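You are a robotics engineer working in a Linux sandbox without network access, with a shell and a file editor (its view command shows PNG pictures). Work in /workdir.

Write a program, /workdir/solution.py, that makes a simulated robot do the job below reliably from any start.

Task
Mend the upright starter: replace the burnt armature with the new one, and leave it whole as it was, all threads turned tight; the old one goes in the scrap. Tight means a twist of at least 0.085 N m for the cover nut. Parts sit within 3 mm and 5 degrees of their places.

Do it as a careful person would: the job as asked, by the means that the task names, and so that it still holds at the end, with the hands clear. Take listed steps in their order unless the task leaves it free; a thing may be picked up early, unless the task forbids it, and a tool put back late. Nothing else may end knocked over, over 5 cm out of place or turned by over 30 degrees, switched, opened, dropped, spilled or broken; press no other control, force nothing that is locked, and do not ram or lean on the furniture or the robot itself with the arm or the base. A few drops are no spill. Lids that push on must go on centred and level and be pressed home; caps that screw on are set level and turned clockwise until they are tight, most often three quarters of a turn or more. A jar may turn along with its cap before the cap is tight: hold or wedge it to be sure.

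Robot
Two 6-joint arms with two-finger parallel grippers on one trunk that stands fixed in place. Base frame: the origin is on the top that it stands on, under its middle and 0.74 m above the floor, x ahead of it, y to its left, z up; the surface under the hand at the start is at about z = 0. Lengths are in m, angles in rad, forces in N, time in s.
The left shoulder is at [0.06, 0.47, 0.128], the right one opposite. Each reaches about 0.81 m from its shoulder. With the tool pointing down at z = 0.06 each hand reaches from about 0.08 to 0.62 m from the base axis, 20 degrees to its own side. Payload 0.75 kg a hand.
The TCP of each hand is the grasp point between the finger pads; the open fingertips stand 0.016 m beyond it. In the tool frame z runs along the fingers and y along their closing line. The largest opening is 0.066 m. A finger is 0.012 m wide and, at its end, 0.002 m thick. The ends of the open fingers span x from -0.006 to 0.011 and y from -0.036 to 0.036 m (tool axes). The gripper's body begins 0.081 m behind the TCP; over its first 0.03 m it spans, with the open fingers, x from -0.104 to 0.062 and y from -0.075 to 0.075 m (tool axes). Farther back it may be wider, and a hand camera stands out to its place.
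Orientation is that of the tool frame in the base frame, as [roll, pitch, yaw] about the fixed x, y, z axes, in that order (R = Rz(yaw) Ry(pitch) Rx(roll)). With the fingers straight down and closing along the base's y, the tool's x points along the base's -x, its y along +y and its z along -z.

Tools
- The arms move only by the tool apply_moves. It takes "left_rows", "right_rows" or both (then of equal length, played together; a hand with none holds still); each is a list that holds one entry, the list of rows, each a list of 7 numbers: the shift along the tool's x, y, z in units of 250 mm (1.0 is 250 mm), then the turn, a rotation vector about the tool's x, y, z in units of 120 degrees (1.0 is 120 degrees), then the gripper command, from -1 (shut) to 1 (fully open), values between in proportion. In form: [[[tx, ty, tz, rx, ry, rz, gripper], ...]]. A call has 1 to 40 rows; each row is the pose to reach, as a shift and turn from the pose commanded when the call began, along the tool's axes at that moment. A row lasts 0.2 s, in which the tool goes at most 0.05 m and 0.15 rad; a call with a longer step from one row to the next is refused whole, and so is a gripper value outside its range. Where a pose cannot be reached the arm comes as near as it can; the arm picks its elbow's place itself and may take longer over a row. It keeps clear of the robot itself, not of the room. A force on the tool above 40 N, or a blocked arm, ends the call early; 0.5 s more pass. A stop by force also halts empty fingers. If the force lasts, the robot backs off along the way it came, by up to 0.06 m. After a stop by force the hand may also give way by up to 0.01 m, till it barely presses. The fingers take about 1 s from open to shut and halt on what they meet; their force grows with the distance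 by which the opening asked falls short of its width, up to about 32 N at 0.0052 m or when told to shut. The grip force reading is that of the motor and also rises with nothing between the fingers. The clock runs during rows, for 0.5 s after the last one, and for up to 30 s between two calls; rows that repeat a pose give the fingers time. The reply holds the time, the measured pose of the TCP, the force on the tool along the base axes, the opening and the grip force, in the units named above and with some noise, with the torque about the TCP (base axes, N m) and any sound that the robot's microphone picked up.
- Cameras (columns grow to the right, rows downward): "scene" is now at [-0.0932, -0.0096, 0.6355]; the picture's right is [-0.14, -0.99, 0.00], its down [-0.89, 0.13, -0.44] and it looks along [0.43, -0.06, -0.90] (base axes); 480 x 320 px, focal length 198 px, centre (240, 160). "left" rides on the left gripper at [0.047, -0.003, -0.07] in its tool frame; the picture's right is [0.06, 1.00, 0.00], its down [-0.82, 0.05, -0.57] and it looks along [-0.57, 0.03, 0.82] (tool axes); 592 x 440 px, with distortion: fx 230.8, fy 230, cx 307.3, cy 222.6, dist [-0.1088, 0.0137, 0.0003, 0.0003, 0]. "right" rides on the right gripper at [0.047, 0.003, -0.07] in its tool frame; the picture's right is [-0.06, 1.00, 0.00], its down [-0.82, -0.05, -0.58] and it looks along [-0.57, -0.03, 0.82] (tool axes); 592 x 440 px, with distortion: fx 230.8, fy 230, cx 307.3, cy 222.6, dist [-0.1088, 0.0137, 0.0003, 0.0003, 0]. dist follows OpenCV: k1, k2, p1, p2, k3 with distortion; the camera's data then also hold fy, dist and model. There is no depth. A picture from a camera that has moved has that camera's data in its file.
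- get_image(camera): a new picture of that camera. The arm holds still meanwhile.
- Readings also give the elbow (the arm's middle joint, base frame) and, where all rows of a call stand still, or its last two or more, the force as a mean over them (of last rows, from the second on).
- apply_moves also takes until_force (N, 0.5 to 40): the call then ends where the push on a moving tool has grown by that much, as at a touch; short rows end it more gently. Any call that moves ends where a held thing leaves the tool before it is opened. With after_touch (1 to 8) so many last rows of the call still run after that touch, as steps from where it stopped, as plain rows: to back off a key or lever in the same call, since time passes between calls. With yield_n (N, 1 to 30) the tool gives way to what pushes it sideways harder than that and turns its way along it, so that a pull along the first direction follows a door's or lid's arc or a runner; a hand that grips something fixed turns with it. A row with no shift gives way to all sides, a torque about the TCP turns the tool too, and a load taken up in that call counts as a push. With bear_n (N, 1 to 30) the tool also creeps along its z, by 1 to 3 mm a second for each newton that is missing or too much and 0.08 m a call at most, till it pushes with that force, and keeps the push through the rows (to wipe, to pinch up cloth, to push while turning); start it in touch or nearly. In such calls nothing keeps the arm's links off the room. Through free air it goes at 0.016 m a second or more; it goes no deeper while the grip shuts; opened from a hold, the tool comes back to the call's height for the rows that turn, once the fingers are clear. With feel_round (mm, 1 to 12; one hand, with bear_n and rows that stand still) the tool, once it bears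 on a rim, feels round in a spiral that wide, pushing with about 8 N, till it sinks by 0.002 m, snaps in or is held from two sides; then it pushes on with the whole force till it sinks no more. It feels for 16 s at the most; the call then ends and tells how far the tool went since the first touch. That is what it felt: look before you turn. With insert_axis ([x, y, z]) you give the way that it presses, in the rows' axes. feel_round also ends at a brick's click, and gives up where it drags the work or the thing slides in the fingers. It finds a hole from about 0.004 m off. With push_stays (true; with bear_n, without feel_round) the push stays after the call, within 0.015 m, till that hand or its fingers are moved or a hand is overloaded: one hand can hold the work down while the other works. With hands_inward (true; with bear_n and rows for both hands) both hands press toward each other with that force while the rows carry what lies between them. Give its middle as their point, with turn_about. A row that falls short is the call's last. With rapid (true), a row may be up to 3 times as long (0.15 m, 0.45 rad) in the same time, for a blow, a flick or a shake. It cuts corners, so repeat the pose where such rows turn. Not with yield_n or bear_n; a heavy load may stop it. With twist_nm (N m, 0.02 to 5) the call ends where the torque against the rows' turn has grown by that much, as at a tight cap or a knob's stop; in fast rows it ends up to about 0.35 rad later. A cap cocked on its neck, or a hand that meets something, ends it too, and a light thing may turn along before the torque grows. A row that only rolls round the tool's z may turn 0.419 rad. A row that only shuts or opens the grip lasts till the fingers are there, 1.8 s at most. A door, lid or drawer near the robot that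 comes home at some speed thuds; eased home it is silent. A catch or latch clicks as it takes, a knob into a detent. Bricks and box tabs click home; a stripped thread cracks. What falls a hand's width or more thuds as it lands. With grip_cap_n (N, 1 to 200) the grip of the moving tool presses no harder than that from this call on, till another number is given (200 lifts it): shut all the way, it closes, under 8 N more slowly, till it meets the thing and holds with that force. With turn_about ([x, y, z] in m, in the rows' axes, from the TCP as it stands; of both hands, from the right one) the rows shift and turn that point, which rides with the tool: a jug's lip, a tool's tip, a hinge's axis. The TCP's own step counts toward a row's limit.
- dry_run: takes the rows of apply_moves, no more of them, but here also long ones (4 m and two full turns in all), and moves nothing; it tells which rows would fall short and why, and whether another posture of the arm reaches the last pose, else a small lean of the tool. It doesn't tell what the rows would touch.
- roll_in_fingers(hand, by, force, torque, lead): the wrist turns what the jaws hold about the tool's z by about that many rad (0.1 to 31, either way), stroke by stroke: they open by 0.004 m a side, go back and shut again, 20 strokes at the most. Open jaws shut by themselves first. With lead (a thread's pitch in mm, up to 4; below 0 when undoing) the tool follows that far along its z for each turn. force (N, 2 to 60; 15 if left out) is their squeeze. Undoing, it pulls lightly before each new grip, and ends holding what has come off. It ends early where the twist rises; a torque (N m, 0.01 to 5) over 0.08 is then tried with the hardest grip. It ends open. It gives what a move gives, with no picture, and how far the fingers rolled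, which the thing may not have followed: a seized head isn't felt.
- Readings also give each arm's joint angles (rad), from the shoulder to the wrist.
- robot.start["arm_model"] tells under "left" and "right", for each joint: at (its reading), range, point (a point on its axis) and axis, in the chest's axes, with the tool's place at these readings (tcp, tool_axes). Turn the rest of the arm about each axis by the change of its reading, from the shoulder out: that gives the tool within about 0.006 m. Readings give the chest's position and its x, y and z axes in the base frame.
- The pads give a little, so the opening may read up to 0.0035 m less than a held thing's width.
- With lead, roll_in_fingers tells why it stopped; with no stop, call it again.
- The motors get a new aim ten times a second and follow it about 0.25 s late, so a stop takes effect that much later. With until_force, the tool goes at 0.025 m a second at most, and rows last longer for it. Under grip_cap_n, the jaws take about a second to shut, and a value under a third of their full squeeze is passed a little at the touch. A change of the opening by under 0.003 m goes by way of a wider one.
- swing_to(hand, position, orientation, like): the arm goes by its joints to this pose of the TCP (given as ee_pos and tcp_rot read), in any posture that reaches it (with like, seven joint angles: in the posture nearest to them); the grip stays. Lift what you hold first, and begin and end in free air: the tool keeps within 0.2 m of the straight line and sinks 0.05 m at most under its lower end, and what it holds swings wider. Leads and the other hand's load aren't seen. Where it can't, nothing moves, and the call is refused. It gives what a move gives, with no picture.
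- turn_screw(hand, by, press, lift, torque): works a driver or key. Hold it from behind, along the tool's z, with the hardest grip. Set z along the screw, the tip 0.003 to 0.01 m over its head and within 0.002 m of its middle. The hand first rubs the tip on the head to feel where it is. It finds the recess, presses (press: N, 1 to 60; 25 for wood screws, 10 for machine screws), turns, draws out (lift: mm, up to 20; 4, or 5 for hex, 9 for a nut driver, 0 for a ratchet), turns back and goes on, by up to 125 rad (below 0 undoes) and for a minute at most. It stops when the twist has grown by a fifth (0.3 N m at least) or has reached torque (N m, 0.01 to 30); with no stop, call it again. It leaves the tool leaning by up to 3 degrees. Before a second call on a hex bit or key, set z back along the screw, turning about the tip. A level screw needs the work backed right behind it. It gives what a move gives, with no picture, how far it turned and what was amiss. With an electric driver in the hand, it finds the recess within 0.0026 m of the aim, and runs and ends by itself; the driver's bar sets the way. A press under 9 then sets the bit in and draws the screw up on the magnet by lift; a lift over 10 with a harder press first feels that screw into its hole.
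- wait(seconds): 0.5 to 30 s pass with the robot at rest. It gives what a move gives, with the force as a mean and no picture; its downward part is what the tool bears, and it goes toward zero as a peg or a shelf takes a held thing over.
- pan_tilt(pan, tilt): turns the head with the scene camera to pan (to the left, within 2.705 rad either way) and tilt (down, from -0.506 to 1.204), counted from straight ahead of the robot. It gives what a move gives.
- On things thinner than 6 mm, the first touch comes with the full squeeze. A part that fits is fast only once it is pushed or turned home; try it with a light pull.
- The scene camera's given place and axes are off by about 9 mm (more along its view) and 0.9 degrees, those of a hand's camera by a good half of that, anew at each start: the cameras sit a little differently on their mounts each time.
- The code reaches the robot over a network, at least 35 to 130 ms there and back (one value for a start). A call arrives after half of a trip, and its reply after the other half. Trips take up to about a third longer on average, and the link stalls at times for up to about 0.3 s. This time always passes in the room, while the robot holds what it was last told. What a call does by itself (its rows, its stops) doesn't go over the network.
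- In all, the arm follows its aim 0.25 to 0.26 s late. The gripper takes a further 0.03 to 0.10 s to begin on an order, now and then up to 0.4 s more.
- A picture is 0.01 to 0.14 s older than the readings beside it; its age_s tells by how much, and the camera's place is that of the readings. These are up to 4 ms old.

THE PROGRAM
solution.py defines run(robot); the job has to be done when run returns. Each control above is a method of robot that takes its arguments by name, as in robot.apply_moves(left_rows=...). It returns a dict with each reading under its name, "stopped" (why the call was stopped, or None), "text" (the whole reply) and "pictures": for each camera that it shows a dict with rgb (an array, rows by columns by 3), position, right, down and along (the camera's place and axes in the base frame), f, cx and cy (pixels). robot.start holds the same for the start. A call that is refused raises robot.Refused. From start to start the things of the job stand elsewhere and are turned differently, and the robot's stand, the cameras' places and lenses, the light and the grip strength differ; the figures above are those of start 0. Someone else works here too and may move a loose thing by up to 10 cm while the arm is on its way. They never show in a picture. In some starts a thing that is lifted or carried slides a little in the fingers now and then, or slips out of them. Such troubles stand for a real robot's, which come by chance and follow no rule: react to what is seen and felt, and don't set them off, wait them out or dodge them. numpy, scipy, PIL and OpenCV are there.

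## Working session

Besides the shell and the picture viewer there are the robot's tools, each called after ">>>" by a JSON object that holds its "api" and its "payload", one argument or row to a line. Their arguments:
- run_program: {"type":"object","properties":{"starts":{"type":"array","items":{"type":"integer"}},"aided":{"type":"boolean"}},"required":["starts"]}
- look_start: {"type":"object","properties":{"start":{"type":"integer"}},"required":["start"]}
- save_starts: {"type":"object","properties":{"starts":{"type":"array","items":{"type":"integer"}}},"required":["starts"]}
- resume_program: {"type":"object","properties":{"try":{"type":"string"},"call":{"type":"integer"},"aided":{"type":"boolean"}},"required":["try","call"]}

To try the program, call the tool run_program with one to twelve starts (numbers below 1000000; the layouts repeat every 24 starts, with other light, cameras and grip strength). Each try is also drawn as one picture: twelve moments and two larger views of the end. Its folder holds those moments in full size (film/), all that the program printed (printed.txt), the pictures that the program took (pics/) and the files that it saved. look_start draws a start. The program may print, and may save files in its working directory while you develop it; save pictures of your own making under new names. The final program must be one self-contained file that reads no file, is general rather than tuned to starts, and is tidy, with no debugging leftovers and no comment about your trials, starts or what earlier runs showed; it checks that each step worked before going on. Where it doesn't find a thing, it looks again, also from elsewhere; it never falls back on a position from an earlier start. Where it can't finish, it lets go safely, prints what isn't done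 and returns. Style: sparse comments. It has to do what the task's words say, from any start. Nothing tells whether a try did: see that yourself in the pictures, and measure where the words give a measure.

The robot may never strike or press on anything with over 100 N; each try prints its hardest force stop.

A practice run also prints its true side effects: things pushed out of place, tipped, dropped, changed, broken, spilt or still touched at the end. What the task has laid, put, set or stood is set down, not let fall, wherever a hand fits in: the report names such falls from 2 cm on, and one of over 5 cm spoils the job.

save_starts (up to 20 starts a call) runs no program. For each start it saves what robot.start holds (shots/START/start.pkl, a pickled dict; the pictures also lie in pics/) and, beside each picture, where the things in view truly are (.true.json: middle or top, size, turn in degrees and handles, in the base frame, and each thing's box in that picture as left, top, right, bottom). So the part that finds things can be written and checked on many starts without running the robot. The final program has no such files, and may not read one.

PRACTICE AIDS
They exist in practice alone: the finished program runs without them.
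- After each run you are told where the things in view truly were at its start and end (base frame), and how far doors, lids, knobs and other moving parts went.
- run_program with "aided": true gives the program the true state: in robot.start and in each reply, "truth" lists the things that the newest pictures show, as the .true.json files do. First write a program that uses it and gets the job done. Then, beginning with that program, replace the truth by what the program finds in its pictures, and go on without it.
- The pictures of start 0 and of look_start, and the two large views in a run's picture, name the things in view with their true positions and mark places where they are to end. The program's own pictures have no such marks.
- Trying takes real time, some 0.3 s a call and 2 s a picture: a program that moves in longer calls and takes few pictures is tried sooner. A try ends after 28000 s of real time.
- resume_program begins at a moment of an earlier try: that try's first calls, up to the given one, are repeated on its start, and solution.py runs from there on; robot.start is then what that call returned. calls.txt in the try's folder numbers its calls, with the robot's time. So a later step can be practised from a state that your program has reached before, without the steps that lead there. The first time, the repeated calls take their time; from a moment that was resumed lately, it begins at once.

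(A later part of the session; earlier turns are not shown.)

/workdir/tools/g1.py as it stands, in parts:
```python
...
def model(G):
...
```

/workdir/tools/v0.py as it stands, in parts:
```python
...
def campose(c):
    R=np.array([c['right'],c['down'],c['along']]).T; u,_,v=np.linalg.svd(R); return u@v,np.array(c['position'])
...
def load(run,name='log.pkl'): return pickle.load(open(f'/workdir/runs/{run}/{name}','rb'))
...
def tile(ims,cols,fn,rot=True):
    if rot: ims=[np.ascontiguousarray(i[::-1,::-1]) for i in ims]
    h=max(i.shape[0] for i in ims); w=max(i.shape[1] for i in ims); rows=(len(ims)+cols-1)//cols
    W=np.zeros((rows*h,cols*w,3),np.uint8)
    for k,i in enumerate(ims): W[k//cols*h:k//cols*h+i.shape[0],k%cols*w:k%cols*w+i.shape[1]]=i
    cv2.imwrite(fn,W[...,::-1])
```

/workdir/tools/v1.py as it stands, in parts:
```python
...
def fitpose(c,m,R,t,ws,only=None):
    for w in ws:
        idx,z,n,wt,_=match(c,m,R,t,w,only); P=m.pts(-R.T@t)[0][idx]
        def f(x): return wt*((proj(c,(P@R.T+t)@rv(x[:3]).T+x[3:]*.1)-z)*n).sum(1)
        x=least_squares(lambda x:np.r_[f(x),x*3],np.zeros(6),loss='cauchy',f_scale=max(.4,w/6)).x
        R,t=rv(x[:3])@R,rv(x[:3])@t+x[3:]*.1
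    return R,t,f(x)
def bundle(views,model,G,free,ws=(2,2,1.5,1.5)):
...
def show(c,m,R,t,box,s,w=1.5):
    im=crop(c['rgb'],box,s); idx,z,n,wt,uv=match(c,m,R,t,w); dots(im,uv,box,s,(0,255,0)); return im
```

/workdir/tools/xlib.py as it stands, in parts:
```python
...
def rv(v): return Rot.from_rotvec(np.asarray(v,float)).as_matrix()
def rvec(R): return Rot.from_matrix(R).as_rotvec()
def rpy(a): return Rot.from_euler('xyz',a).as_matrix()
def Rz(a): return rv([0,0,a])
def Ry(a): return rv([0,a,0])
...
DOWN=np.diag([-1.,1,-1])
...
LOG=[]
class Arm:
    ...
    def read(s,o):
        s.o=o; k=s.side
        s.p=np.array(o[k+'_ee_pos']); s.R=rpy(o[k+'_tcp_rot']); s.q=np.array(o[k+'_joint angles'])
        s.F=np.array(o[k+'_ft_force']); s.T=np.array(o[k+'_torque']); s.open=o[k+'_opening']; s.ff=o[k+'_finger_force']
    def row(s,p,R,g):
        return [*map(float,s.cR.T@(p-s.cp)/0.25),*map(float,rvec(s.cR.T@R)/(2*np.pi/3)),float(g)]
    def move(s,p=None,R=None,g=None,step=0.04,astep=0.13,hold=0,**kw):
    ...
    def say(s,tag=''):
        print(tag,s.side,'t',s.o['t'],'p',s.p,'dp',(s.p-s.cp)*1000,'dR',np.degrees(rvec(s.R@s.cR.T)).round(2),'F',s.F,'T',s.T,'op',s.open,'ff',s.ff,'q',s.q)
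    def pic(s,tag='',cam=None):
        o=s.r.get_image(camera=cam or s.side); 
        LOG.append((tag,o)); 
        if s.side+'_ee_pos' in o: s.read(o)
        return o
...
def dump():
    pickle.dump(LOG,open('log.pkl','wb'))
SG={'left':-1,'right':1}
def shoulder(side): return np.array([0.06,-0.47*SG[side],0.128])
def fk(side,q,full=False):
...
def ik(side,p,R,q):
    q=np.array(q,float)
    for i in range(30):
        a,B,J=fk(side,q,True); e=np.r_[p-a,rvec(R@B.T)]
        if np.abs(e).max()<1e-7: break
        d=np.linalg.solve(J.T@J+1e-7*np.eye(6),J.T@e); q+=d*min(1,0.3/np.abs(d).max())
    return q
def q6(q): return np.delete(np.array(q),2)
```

View /workdir/tmp/a.png

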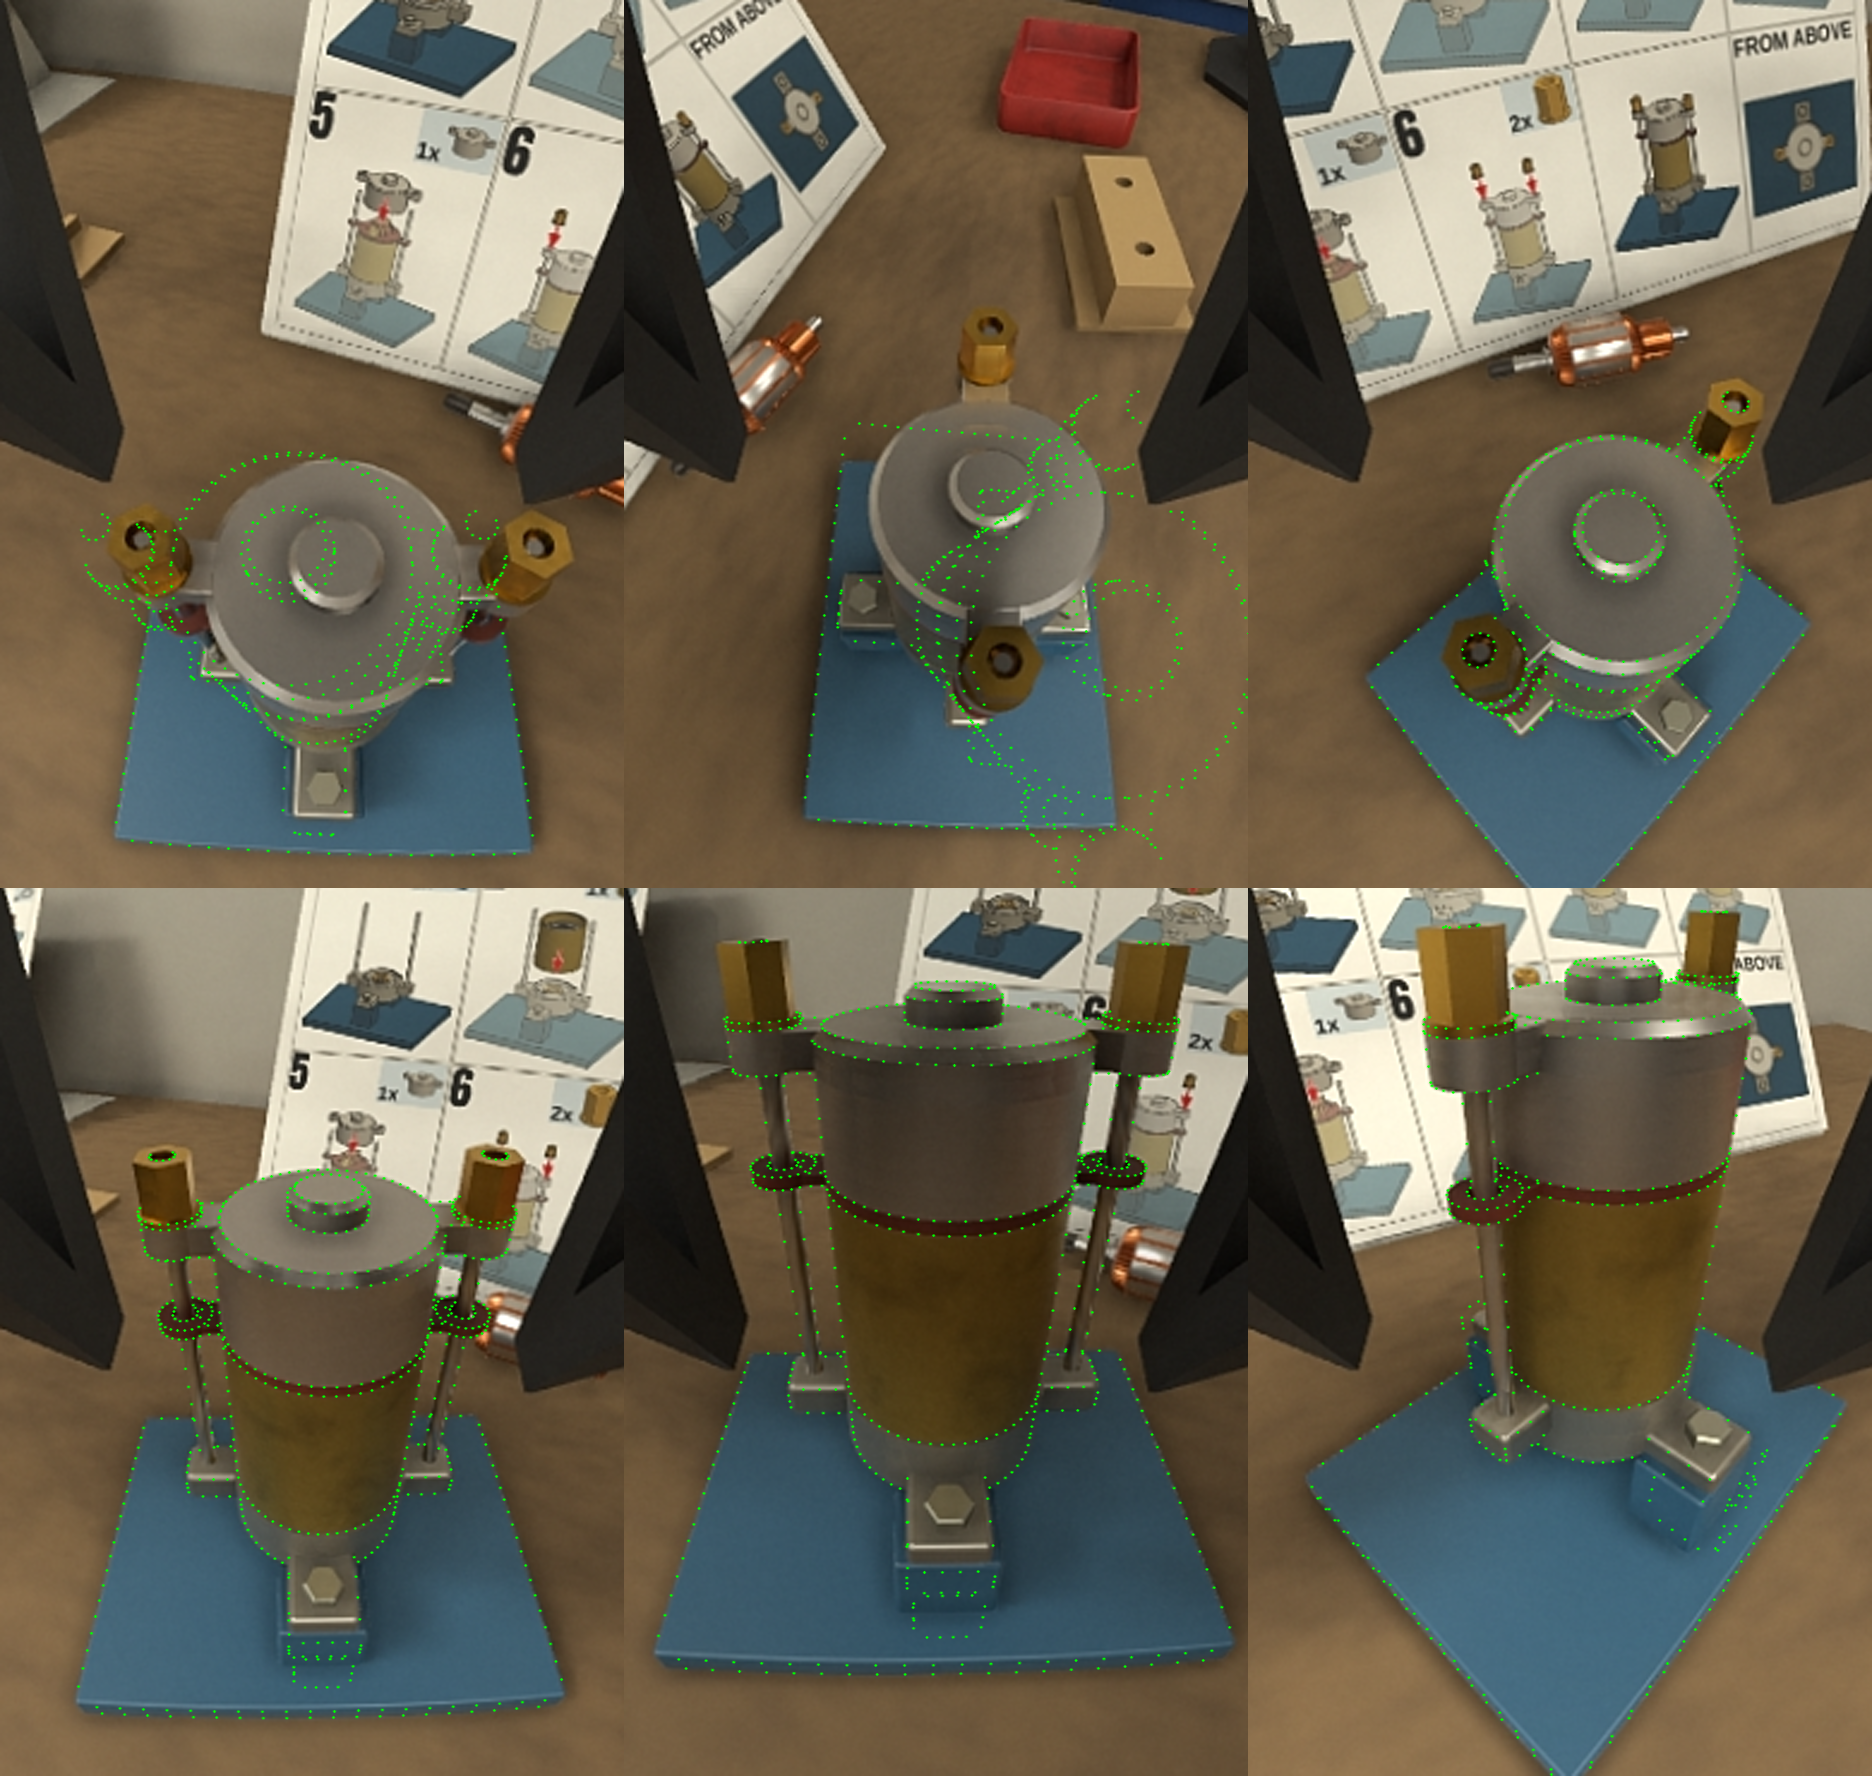

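```bash
cd /workdir/tools; cat > g2.py <<'E'
from g1 import *
G,RT=pickle.load(open('/workdir/tmp/g1.pkl','rb'))
for k in ['hz','bz0','bz1','cz','bossz','earz','nutz','flz','fz0','fz1','sz0','sz1','h0']: G[k]+=4.2
G.update(pz=11.5,pw=12,poy=52,fz0=35,cz=145)
L=load('004_start0'); Rs=Rz(np.radians(-69)); ts=np.array([.208,.123,0]); V=[]; m=model(G)
E={}
for j,((tag,o,r),(R,t)) in enumerate(zip(L,RT)):
    c=o['pictures']['left']; Rc,tc=campose(c); t=t-R@[0,0,.0042]; Rt=Rs@R.T; tt=ts-Rt@t; E[j]=(Rt@Rc.T,tt-tc)
E[1]=E[0]; E[7]=E[6]; E[2]=E[3]=(E[4][0],np.array([0.012,0.006,-0.005]))
for j,(tag,o,r) in enumerate(L[:16]):
    c=o['pictures']['left']; Rc,tc=campose(c); Rc=E[j][0]@Rc; tc=tc+E[j][1]; R=Rc.T@Rs; t=Rc.T@(ts-tc)
    R,t,e=fitpose(c,m,R,t,(8,6,4,3,2)); V.append((c,R,t)); print(np.median(np.abs(e)).round(2),len(e),end='; ')
free=[k for k in G if k not in('cz','a0','a1','nut','sx','bolty')]
G,V=bundle(V,model,G,free,ws=(3,2,2,1.5,1.5)); m=model(G)
print({k:round(float(v),1) for k,v in G.items()})
pickle.dump((G,[(R,t) for c,R,t in V]),open('/workdir/tmp/g2.pkl','wb'))
tile([show(V[j][0],m,*V[j][1:],(170,20,430,390),2.4) for j in (1,3,7,10,15,13)],3,'/workdir/tmp/a.png')
for (tag,o,r),(c,R,t) in zip(L,V):
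    Rc,tc=campose(c); Rt=Rs@R.T; tt=ts-Rt@t; Rk=rpy(r['left_tcp_rot'])
    print(np.degrees(rvec(Rt@Rc.T)).round(2),((tt-tc)*1000).round(1),q6(r['left_joint angles']),(Rk.T@(tc-r['left_ee_pos'])*1000).round(2),np.degrees(rvec(Rk.T@Rc)).round(2))
E
python3 g2.py | grep -v "^{'px': (np"
```

```text
0.19 495; 0.21 501; 0.19 527; 0.18 499; 0.18 472; 0.18 453; 0.17 457; 0.17 436; 0.19 499; 0.2 485; 0.17 625; 0.19 605; 0.2 523; 0.26 490; 0.18 540; 0.17 433; w 3 n 8294 med 0.18941175030870466
w 2 n 8112 med 0.17255250304387548
w 2 n 8110 med 0.17298731315307606
w 1.5 n 7884 med 0.16108232094006383
w 1.5 n 7874 med 0.15957332825284987
{'px': 75.0, 'py': 58.0, 'pz': 10.5, 'can': 26.0, 'hz': 57.1, 'stud': 2.2, 'sx': 35.0, 'bz0': 114.0, 'bz1': 116.9, 'cz': 145.0, 'cch': 2.0, 'cchr': 2.0, 'boss': 9.0, 'bossz': 151.0, 'bch': 1.5, 'ear': 7.0, 'earz': 137.1, 'eye': 6.8, 'hole': 3.2, 'nut': 6.0, 'nutz': 158.9, 'nuth': 2.7, 'fl': 7.0, 'flz': 146.3, 'a0': 0.0, 'a1': 0.0, 'fw': 9.7, 'fy': 50.6, 'fz0': 33.8, 'fz1': 44.1, 'pw': 11.3, 'poy': 54.9, 'sw': 6.4, 'sbx': 41.6, 'sz0': 46.4, 'sz1': 55.8, 'h0': 35.3, 'bolty': 40.0, 'arm': 5.5, 'armb': 4.9}
[ 2.54 -0.34 -1.38] [ 5.6 10.3 -6.5] [ 1.169  0.068  1.485 -0.003  1.588  1.541] [ 46.41  -2.34 -70.23] [-28.09 -26.56  83.62]
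[ 2.55 -0.31 -1.57] [ 5.4 10.2 -6.7] [ 1.169  0.068  1.625 -0.003  1.442  1.539] [ 46.43  -2.63 -70.22] [-28.11 -26.58  83.6 ]
[ 2.4   0.22 -1.24] [12.7  6.1 -3.7] [ 1.169  0.068  1.497 -0.003  1.59  -0.03 ] [ 47.8   -2.03 -70.74] [-28.14 -26.42  83.8 ]
[ 2.39  0.21 -1.57] [12.7  5.8 -3.8] [ 1.169  0.068  1.621 -0.003  1.447 -0.033] [ 47.83  -2.29 -70.25] [-28.25 -26.43  83.73]
[ 2.37 -0.07 -1.29] [10.3  9.6 -4.8] [ 1.169  0.066  1.496 -0.003  1.595  0.742] [ 47.67  -2.28 -70.71] [-28.15 -26.56  83.6 ]
[ 2.38 -0.08 -1.52] [10.2  9.4 -4.8] [ 1.169  0.068  1.618 -0.003  1.452  0.744] [ 47.53  -1.8  -69.94] [-28.2  -26.59  83.68]
[ 2.8  -0.36 -1.37] [ 2.5  8.  -7.9] [ 1.169  0.066  1.494 -0.005  1.585  2.309] [ 46.54  -2.75 -70.63] [-28.01 -26.52  83.59]
[ 2.83 -0.34 -1.57] [ 2.   7.6 -7.9] [ 1.169  0.066  1.623 -0.005  1.447  2.313] [ 46.62  -2.59 -70.18] [-28.11 -26.56  83.62]
[ 3.02 -0.14 -1.22] [ 1.7  3.8 -7.6] [ 1.169  0.066  1.497 -0.005  1.588  3.056] [ 46.64  -3.71 -70.45] [-28.   -26.39  83.55]
[ 3.02 -0.19 -1.45] [ 1.2  3.3 -8. ] [ 1.168  0.066  1.625 -0.005  1.442  3.058] [ 46.9   -3.48 -70.16] [-27.92 -26.56  83.56]
[ 2.35 -1.1  -1.04] [10.  10.5 -4.3] [ 1.473  0.12   1.696 -0.298  1.395  1.861] [ 46.52  -2.39 -69.75] [-28.11 -26.59  83.6 ]
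[ 2.39 -1.16 -1.18] [ 9.8 10.  -4.7] [ 1.471  0.161  1.782 -0.307  1.274  1.899] [ 46.49  -2.55 -70.02] [-27.99 -26.63  83.6 ]
[ 2.37 -0.98 -1.02] [14.1  8.  -4.7] [ 1.433 -0.162  2.035 -0.278  1.105  1.073] [ 47.25  -1.93 -70.02] [-28.21 -26.49  83.68]
[ 2.4  -0.93 -1.33] [14.   8.  -4.7] [ 1.431 -0.11   2.117 -0.302  0.976  1.115] [ 46.81  -2.14 -69.74] [-28.14 -26.58  83.63]
[ 2.64  0.21 -2.03] [13.1  3.8 -5. ] [ 1.133 -0.29   2.159  0.038  0.965 -0.134] [ 48.11  -2.06 -70.16] [-28.18 -26.47  83.63]
[ 2.66  0.32 -2.28] [12.8  3.7 -5.1] [ 1.131 -0.236  2.248  0.044  0.82  -0.143] [ 47.56  -2.34 -69.6 ] [-28.11 -26.39  83.75]
```

View /workdir/tmp/a.png

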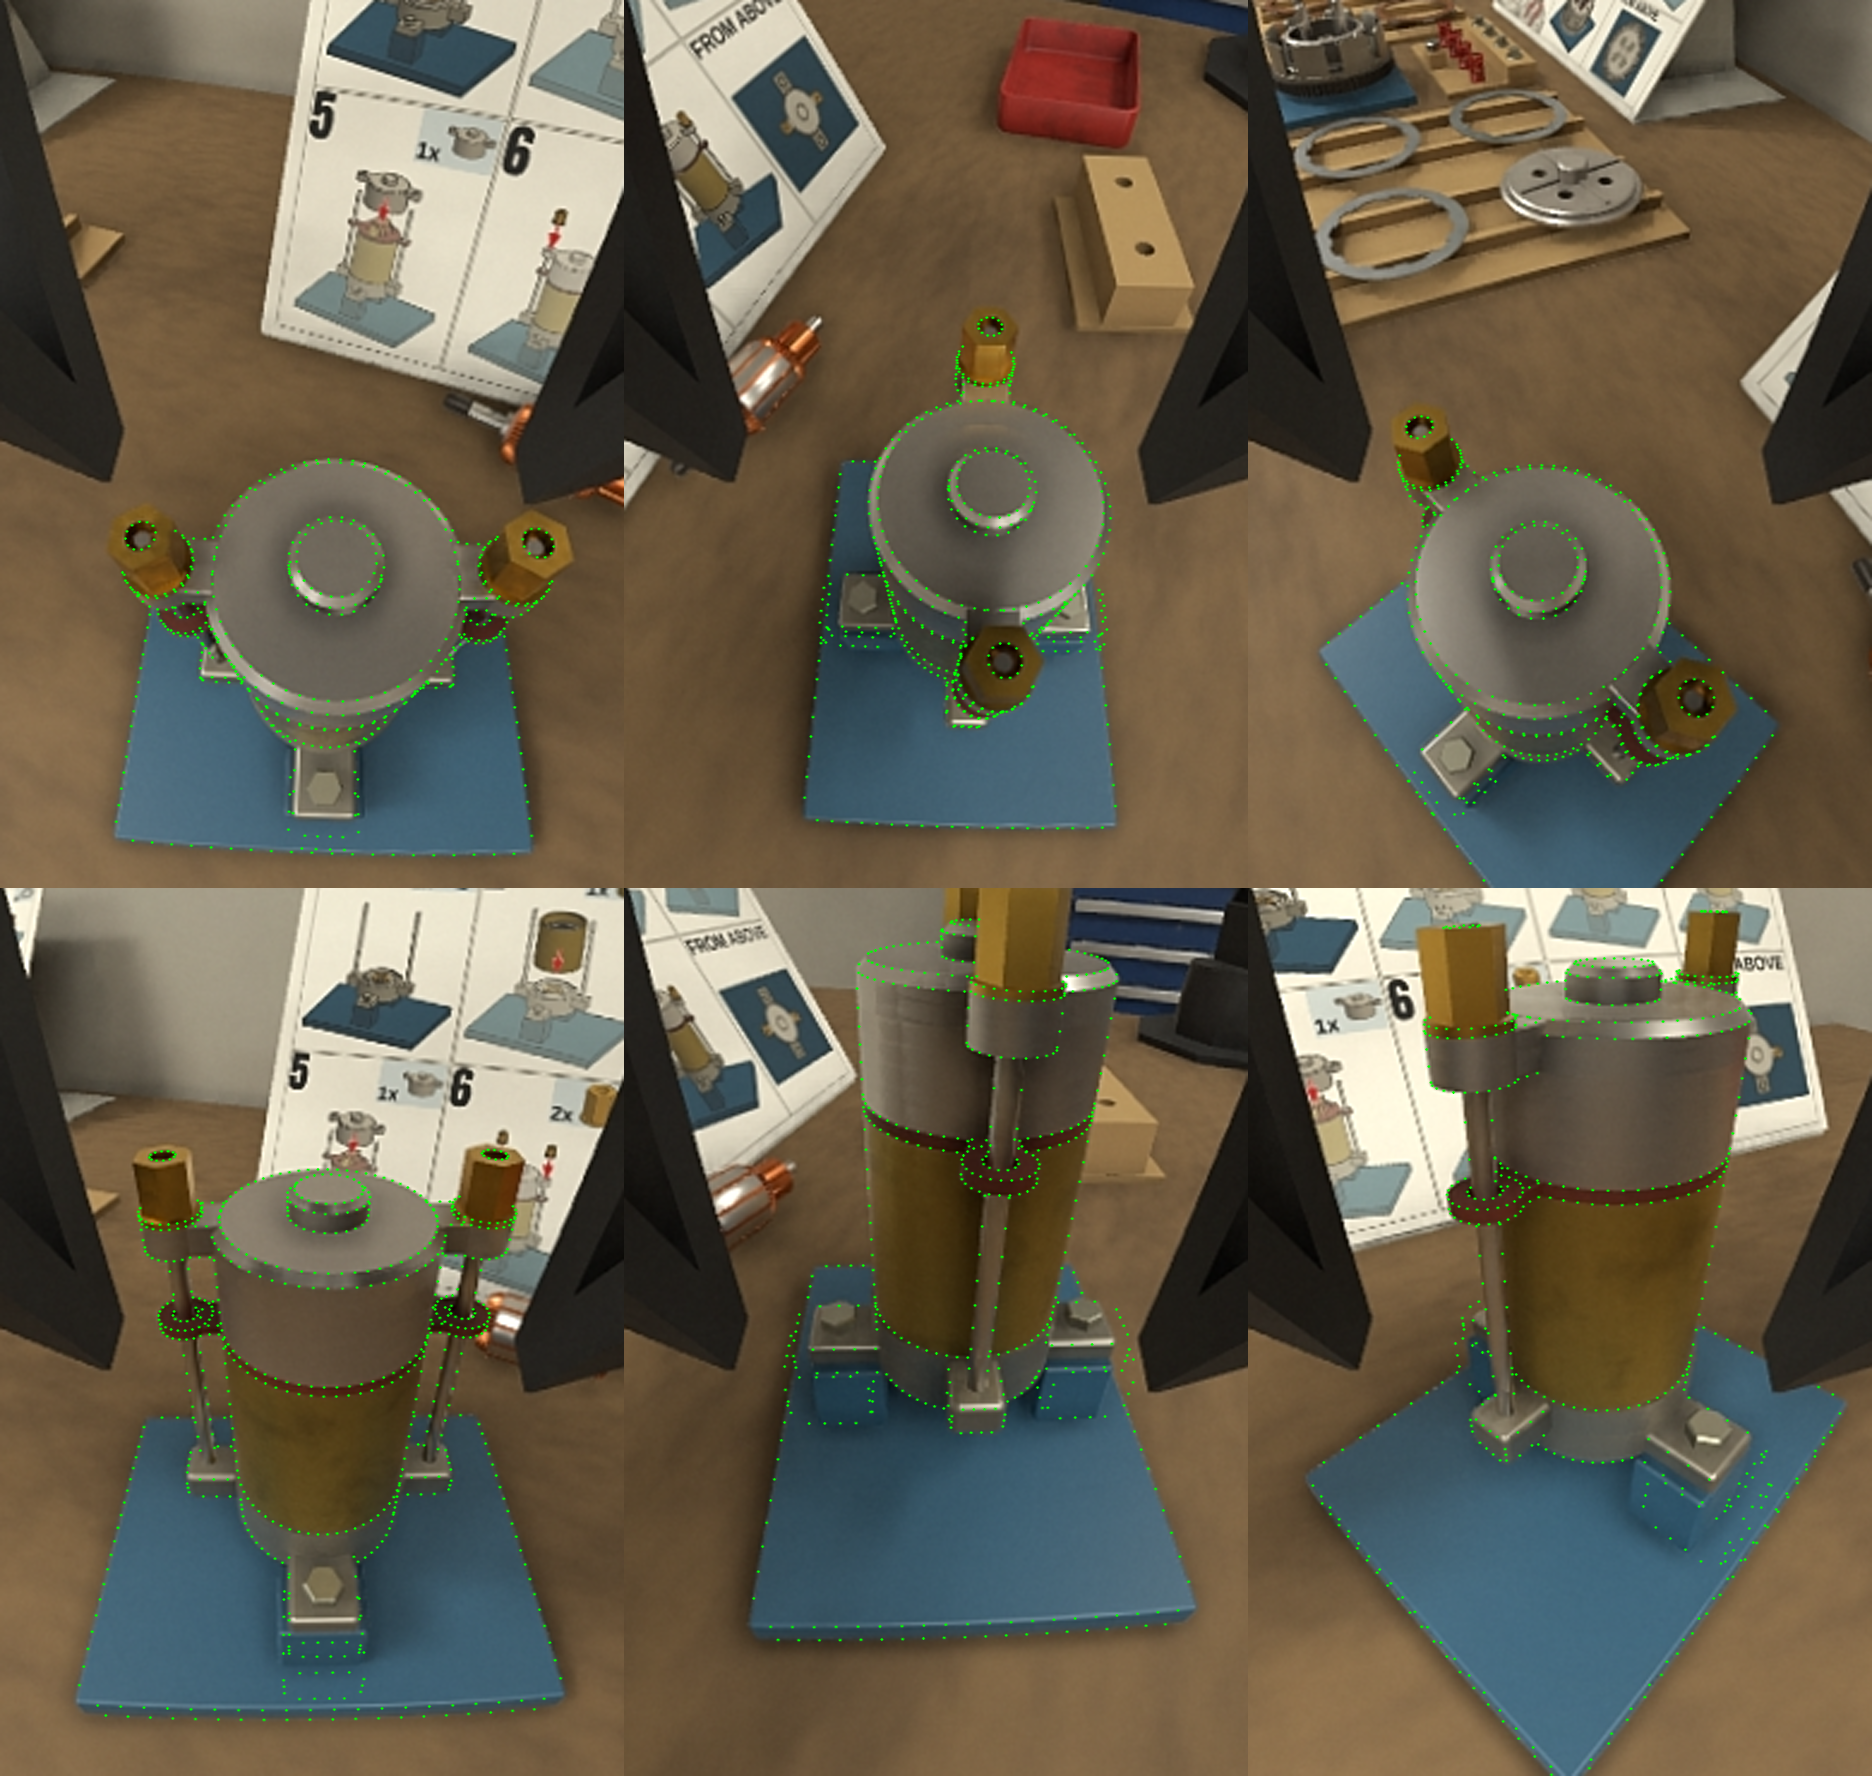

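```bash
cd /workdir/tools; cat > k1.py <<'E'
from v1 import *
G,RT=pickle.load(open('/workdir/tmp/g2.pkl','rb'))
L=load('004_start0')
Rm0=rv(np.radians([-28.11,-26.52,83.64])); tm0=np.array([0.047,-0.0025,-0.0702])
D=[]
for (tag,o,r),(R,t) in zip(L,RT):
    c=o['pictures']['left']; Rc,tc=campose(c); Rk=Rc@Rm0.T; q=ik('left',np.array(r['left_ee_pos']),Rk,q6(r['left_joint angles'])); D.append((q,R,t))
def f(x):
    Rs=Rz(np.radians(-69)+x[14]); ts=np.array([.208+x[12],.123+x[13],0]); out=[]
    for q,R,t in D:
        p,Rk=fk('left',q+x[:6]); Rc=Rk@Rm0@rv(x[6:9]); tc=p+Rk@(tm0+x[9:12])
        Rt=Rs@R.T; tt=ts-Rt@t; out.append(np.r_[rvec(Rt@Rc.T)/.001,(tt-tc)/.0003])
    return np.r_[np.concatenate(out),x[:6]/.03,x[6:9]/.01,x[9:12]/.005,x[12:14]/.0004,x[14]/.006]
s=least_squares(f,np.zeros(15)); print(np.degrees(s.x[:9]),s.x[9:14]*1000,np.degrees(s.x[14]))
r=f(s.x)[:-15].reshape(-1,6); print(np.c_[np.degrees(r[:,:3]*.001),r[:,3:]*.3].round(2))
E
python3 k1.py
```

```text
[-0.9222  0.3249 -0.6511 -1.0804  2.8415 -0.883  -0.1371 -0.326  -0.1615] [-0.3983  3.9643  7.1171 -1.0651  1.7253] 1.4358447657996491
[[ 0.07 -0.06  0.02  0.2   0.23 -0.03]
 [ 0.08 -0.03 -0.02 -0.04  0.03 -0.13]
 [-0.06 -0.06  0.15  0.66  0.15  0.34]
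 [-0.08 -0.06 -0.04  0.31  0.04 -0.12]
 [ 0.02 -0.09  0.11  0.03  0.08  0.34]
 [ 0.02 -0.08  0.01  0.05  0.34 -0.22]
 [ 0.06  0.03  0.04 -0.04  0.05  0.2 ]
 [ 0.09  0.04 -0.03 -0.71  0.01 -0.09]
 [ 0.02  0.14  0.19  0.31 -0.16  0.29]
 [ 0.02  0.1   0.08 -0.19 -0.44 -0.22]
 [-0.15  0.08 -0.1   0.6  -0.19  0.98]
 [-0.11  0.09 -0.1   0.23 -0.75  0.91]
 [-0.06  0.06  0.05  0.09 -0.02 -0.04]
 [-0.03  0.19 -0.15  0.11 -0.36  0.01]
 [ 0.09  0.05 -0.13 -0.33  0.23 -0.8 ]
 [ 0.15  0.1  -0.22 -0.69 -0.22 -1.29]]
```

```bash
cd /workdir; cat >> tools/xlib.py <<'E'
LO=np.array([-3.054,-1.815,0.035,-3.054,-1.832,-3.054]); HI=np.array([3.054,1.221,3.106,3.054,2.199,3.054])
def ikc(side,p,R):
    s=SG[side]; d=p-0.19974*R[:,2]-shoulder(side); th=np.arctan2(d[1],d[0]); r=np.hypot(*d[:2])
    L1=np.hypot(.05955,.3); a0=np.arctan2(.05955,.3); c=(r*r+d[2]**2-L1*L1-.09)/(.6*L1)
    if abs(c)>0.99: return None
    g=np.arccos(c); q2=np.arctan2(r,d[2])-np.arctan2(.3*np.sin(g),L1+.3*c)-a0; q3=g+a0
    W=(Rz(th)@Ry(q2+q3)).T@R
    q=np.array([s*th,q2,q3,s*np.arctan2(W[1,2],W[0,2]),np.arccos(W[2,2]),s*np.arctan2(W[2,1],-W[2,0])])
    return q if (q>LO+.05).all() and (q<HI-.05).all() and q[4]>.25 else None
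def jmove(A,q,g=None,hold=1):
    q0=ik(A.side,A.cp,A.cR,q6(A.q)); n=max(1,int(np.ceil(np.abs(q-q0).sum()/0.13)))
    while True:
        P=[fk(A.side,q0+(q-q0)*i/n) for i in range(n+1)]
        if max(np.linalg.norm(a[0]-b[0]) for a,b in zip(P,P[1:]))<.045: break
        n+=1
    P=P[1:]+[P[-1]]*hold; g=A.g if g is None else g
    while P:
        k=1
        while k<min(len(P),38) and np.linalg.norm(rvec(A.cR.T@P[k][1]))<2.0: k+=1
        o=A.r.apply_moves(**{A.side+'_rows':[[A.row(a,b,g) for a,b in P[:k]]]}); A.cp,A.cR=P[k-1]; A.g=g; A.read(o); P=P[k:]
        if o['stopped']: print('STOP',o['stopped'])
    return o
E
cat > tools/x3.py <<'E'
def run(robot):
    T={t['name']:t for t in robot.start['truth']}
    c=np.array(T['starter can']['centre']); c[2]=0.07
    A={s:Arm(robot,s) for s in ('left','right')}; rng=np.random.default_rng(1)
    park=np.array([0.1,-0.3,1.4,0,1.9,0])
    def P(a,tag):
        r=a.o; o=a.pic(tag); LOG[-1]=(tag,o,{k:v for k,v in r.items() if k!='truth'},a.side,(a.cp,a.cR))
    LOG.append(('truth',robot.start['truth'],robot.start['pictures']))
    for a in A.values(): jmove(a,park)
    for a in A.values():
        Q=[]
        while len(Q)<14:
            p=np.array([rng.uniform(.08,.42),rng.uniform(-.3,.3),rng.uniform(.21,.27)]); R=Rz(rng.uniform(-3.14,3.14))@Ry(-rng.uniform(-.6,.6))@DOWN
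            q=ikc(a.side,p,R)
            if q is None: continue
            cam=p+R@[.047,0,-.07]; al=R@[-.575,0,.818]; d=c-cam; D=np.linalg.norm(d); e=R.T@d/D
            if D>.33 or d@al/D<.8 or abs(e[1])>.3 or e[0]<-.7 or p[0]-.2*R[0,2]>.45 or np.hypot(*(p-.15*R[:,2])[:2])<.19: continue
            Q.append(q)
        Q.sort(key=lambda q:q[5])
        for q in Q:
            jmove(a,q); P(a,'cal')
        for g in (0.3,-0.5,-1,1):
            a.move(g=g,hold=6); P(a,'finger')
        o=robot.swing_to(hand=a.side,position=list(a.cp+[0,0,0.01]),orientation=list(Rot.from_matrix(a.cR).as_euler('xyz')))
        a.say('before'); a.cp=a.cp+[0,0,.01]; a.read(o); a.say('swing'); print(o['text'][:150])
        jmove(a,park); a.say('park')
    dump()
E
cat tools/xlib.py tools/x3.py > solution.py
```

```text
(no output)
```

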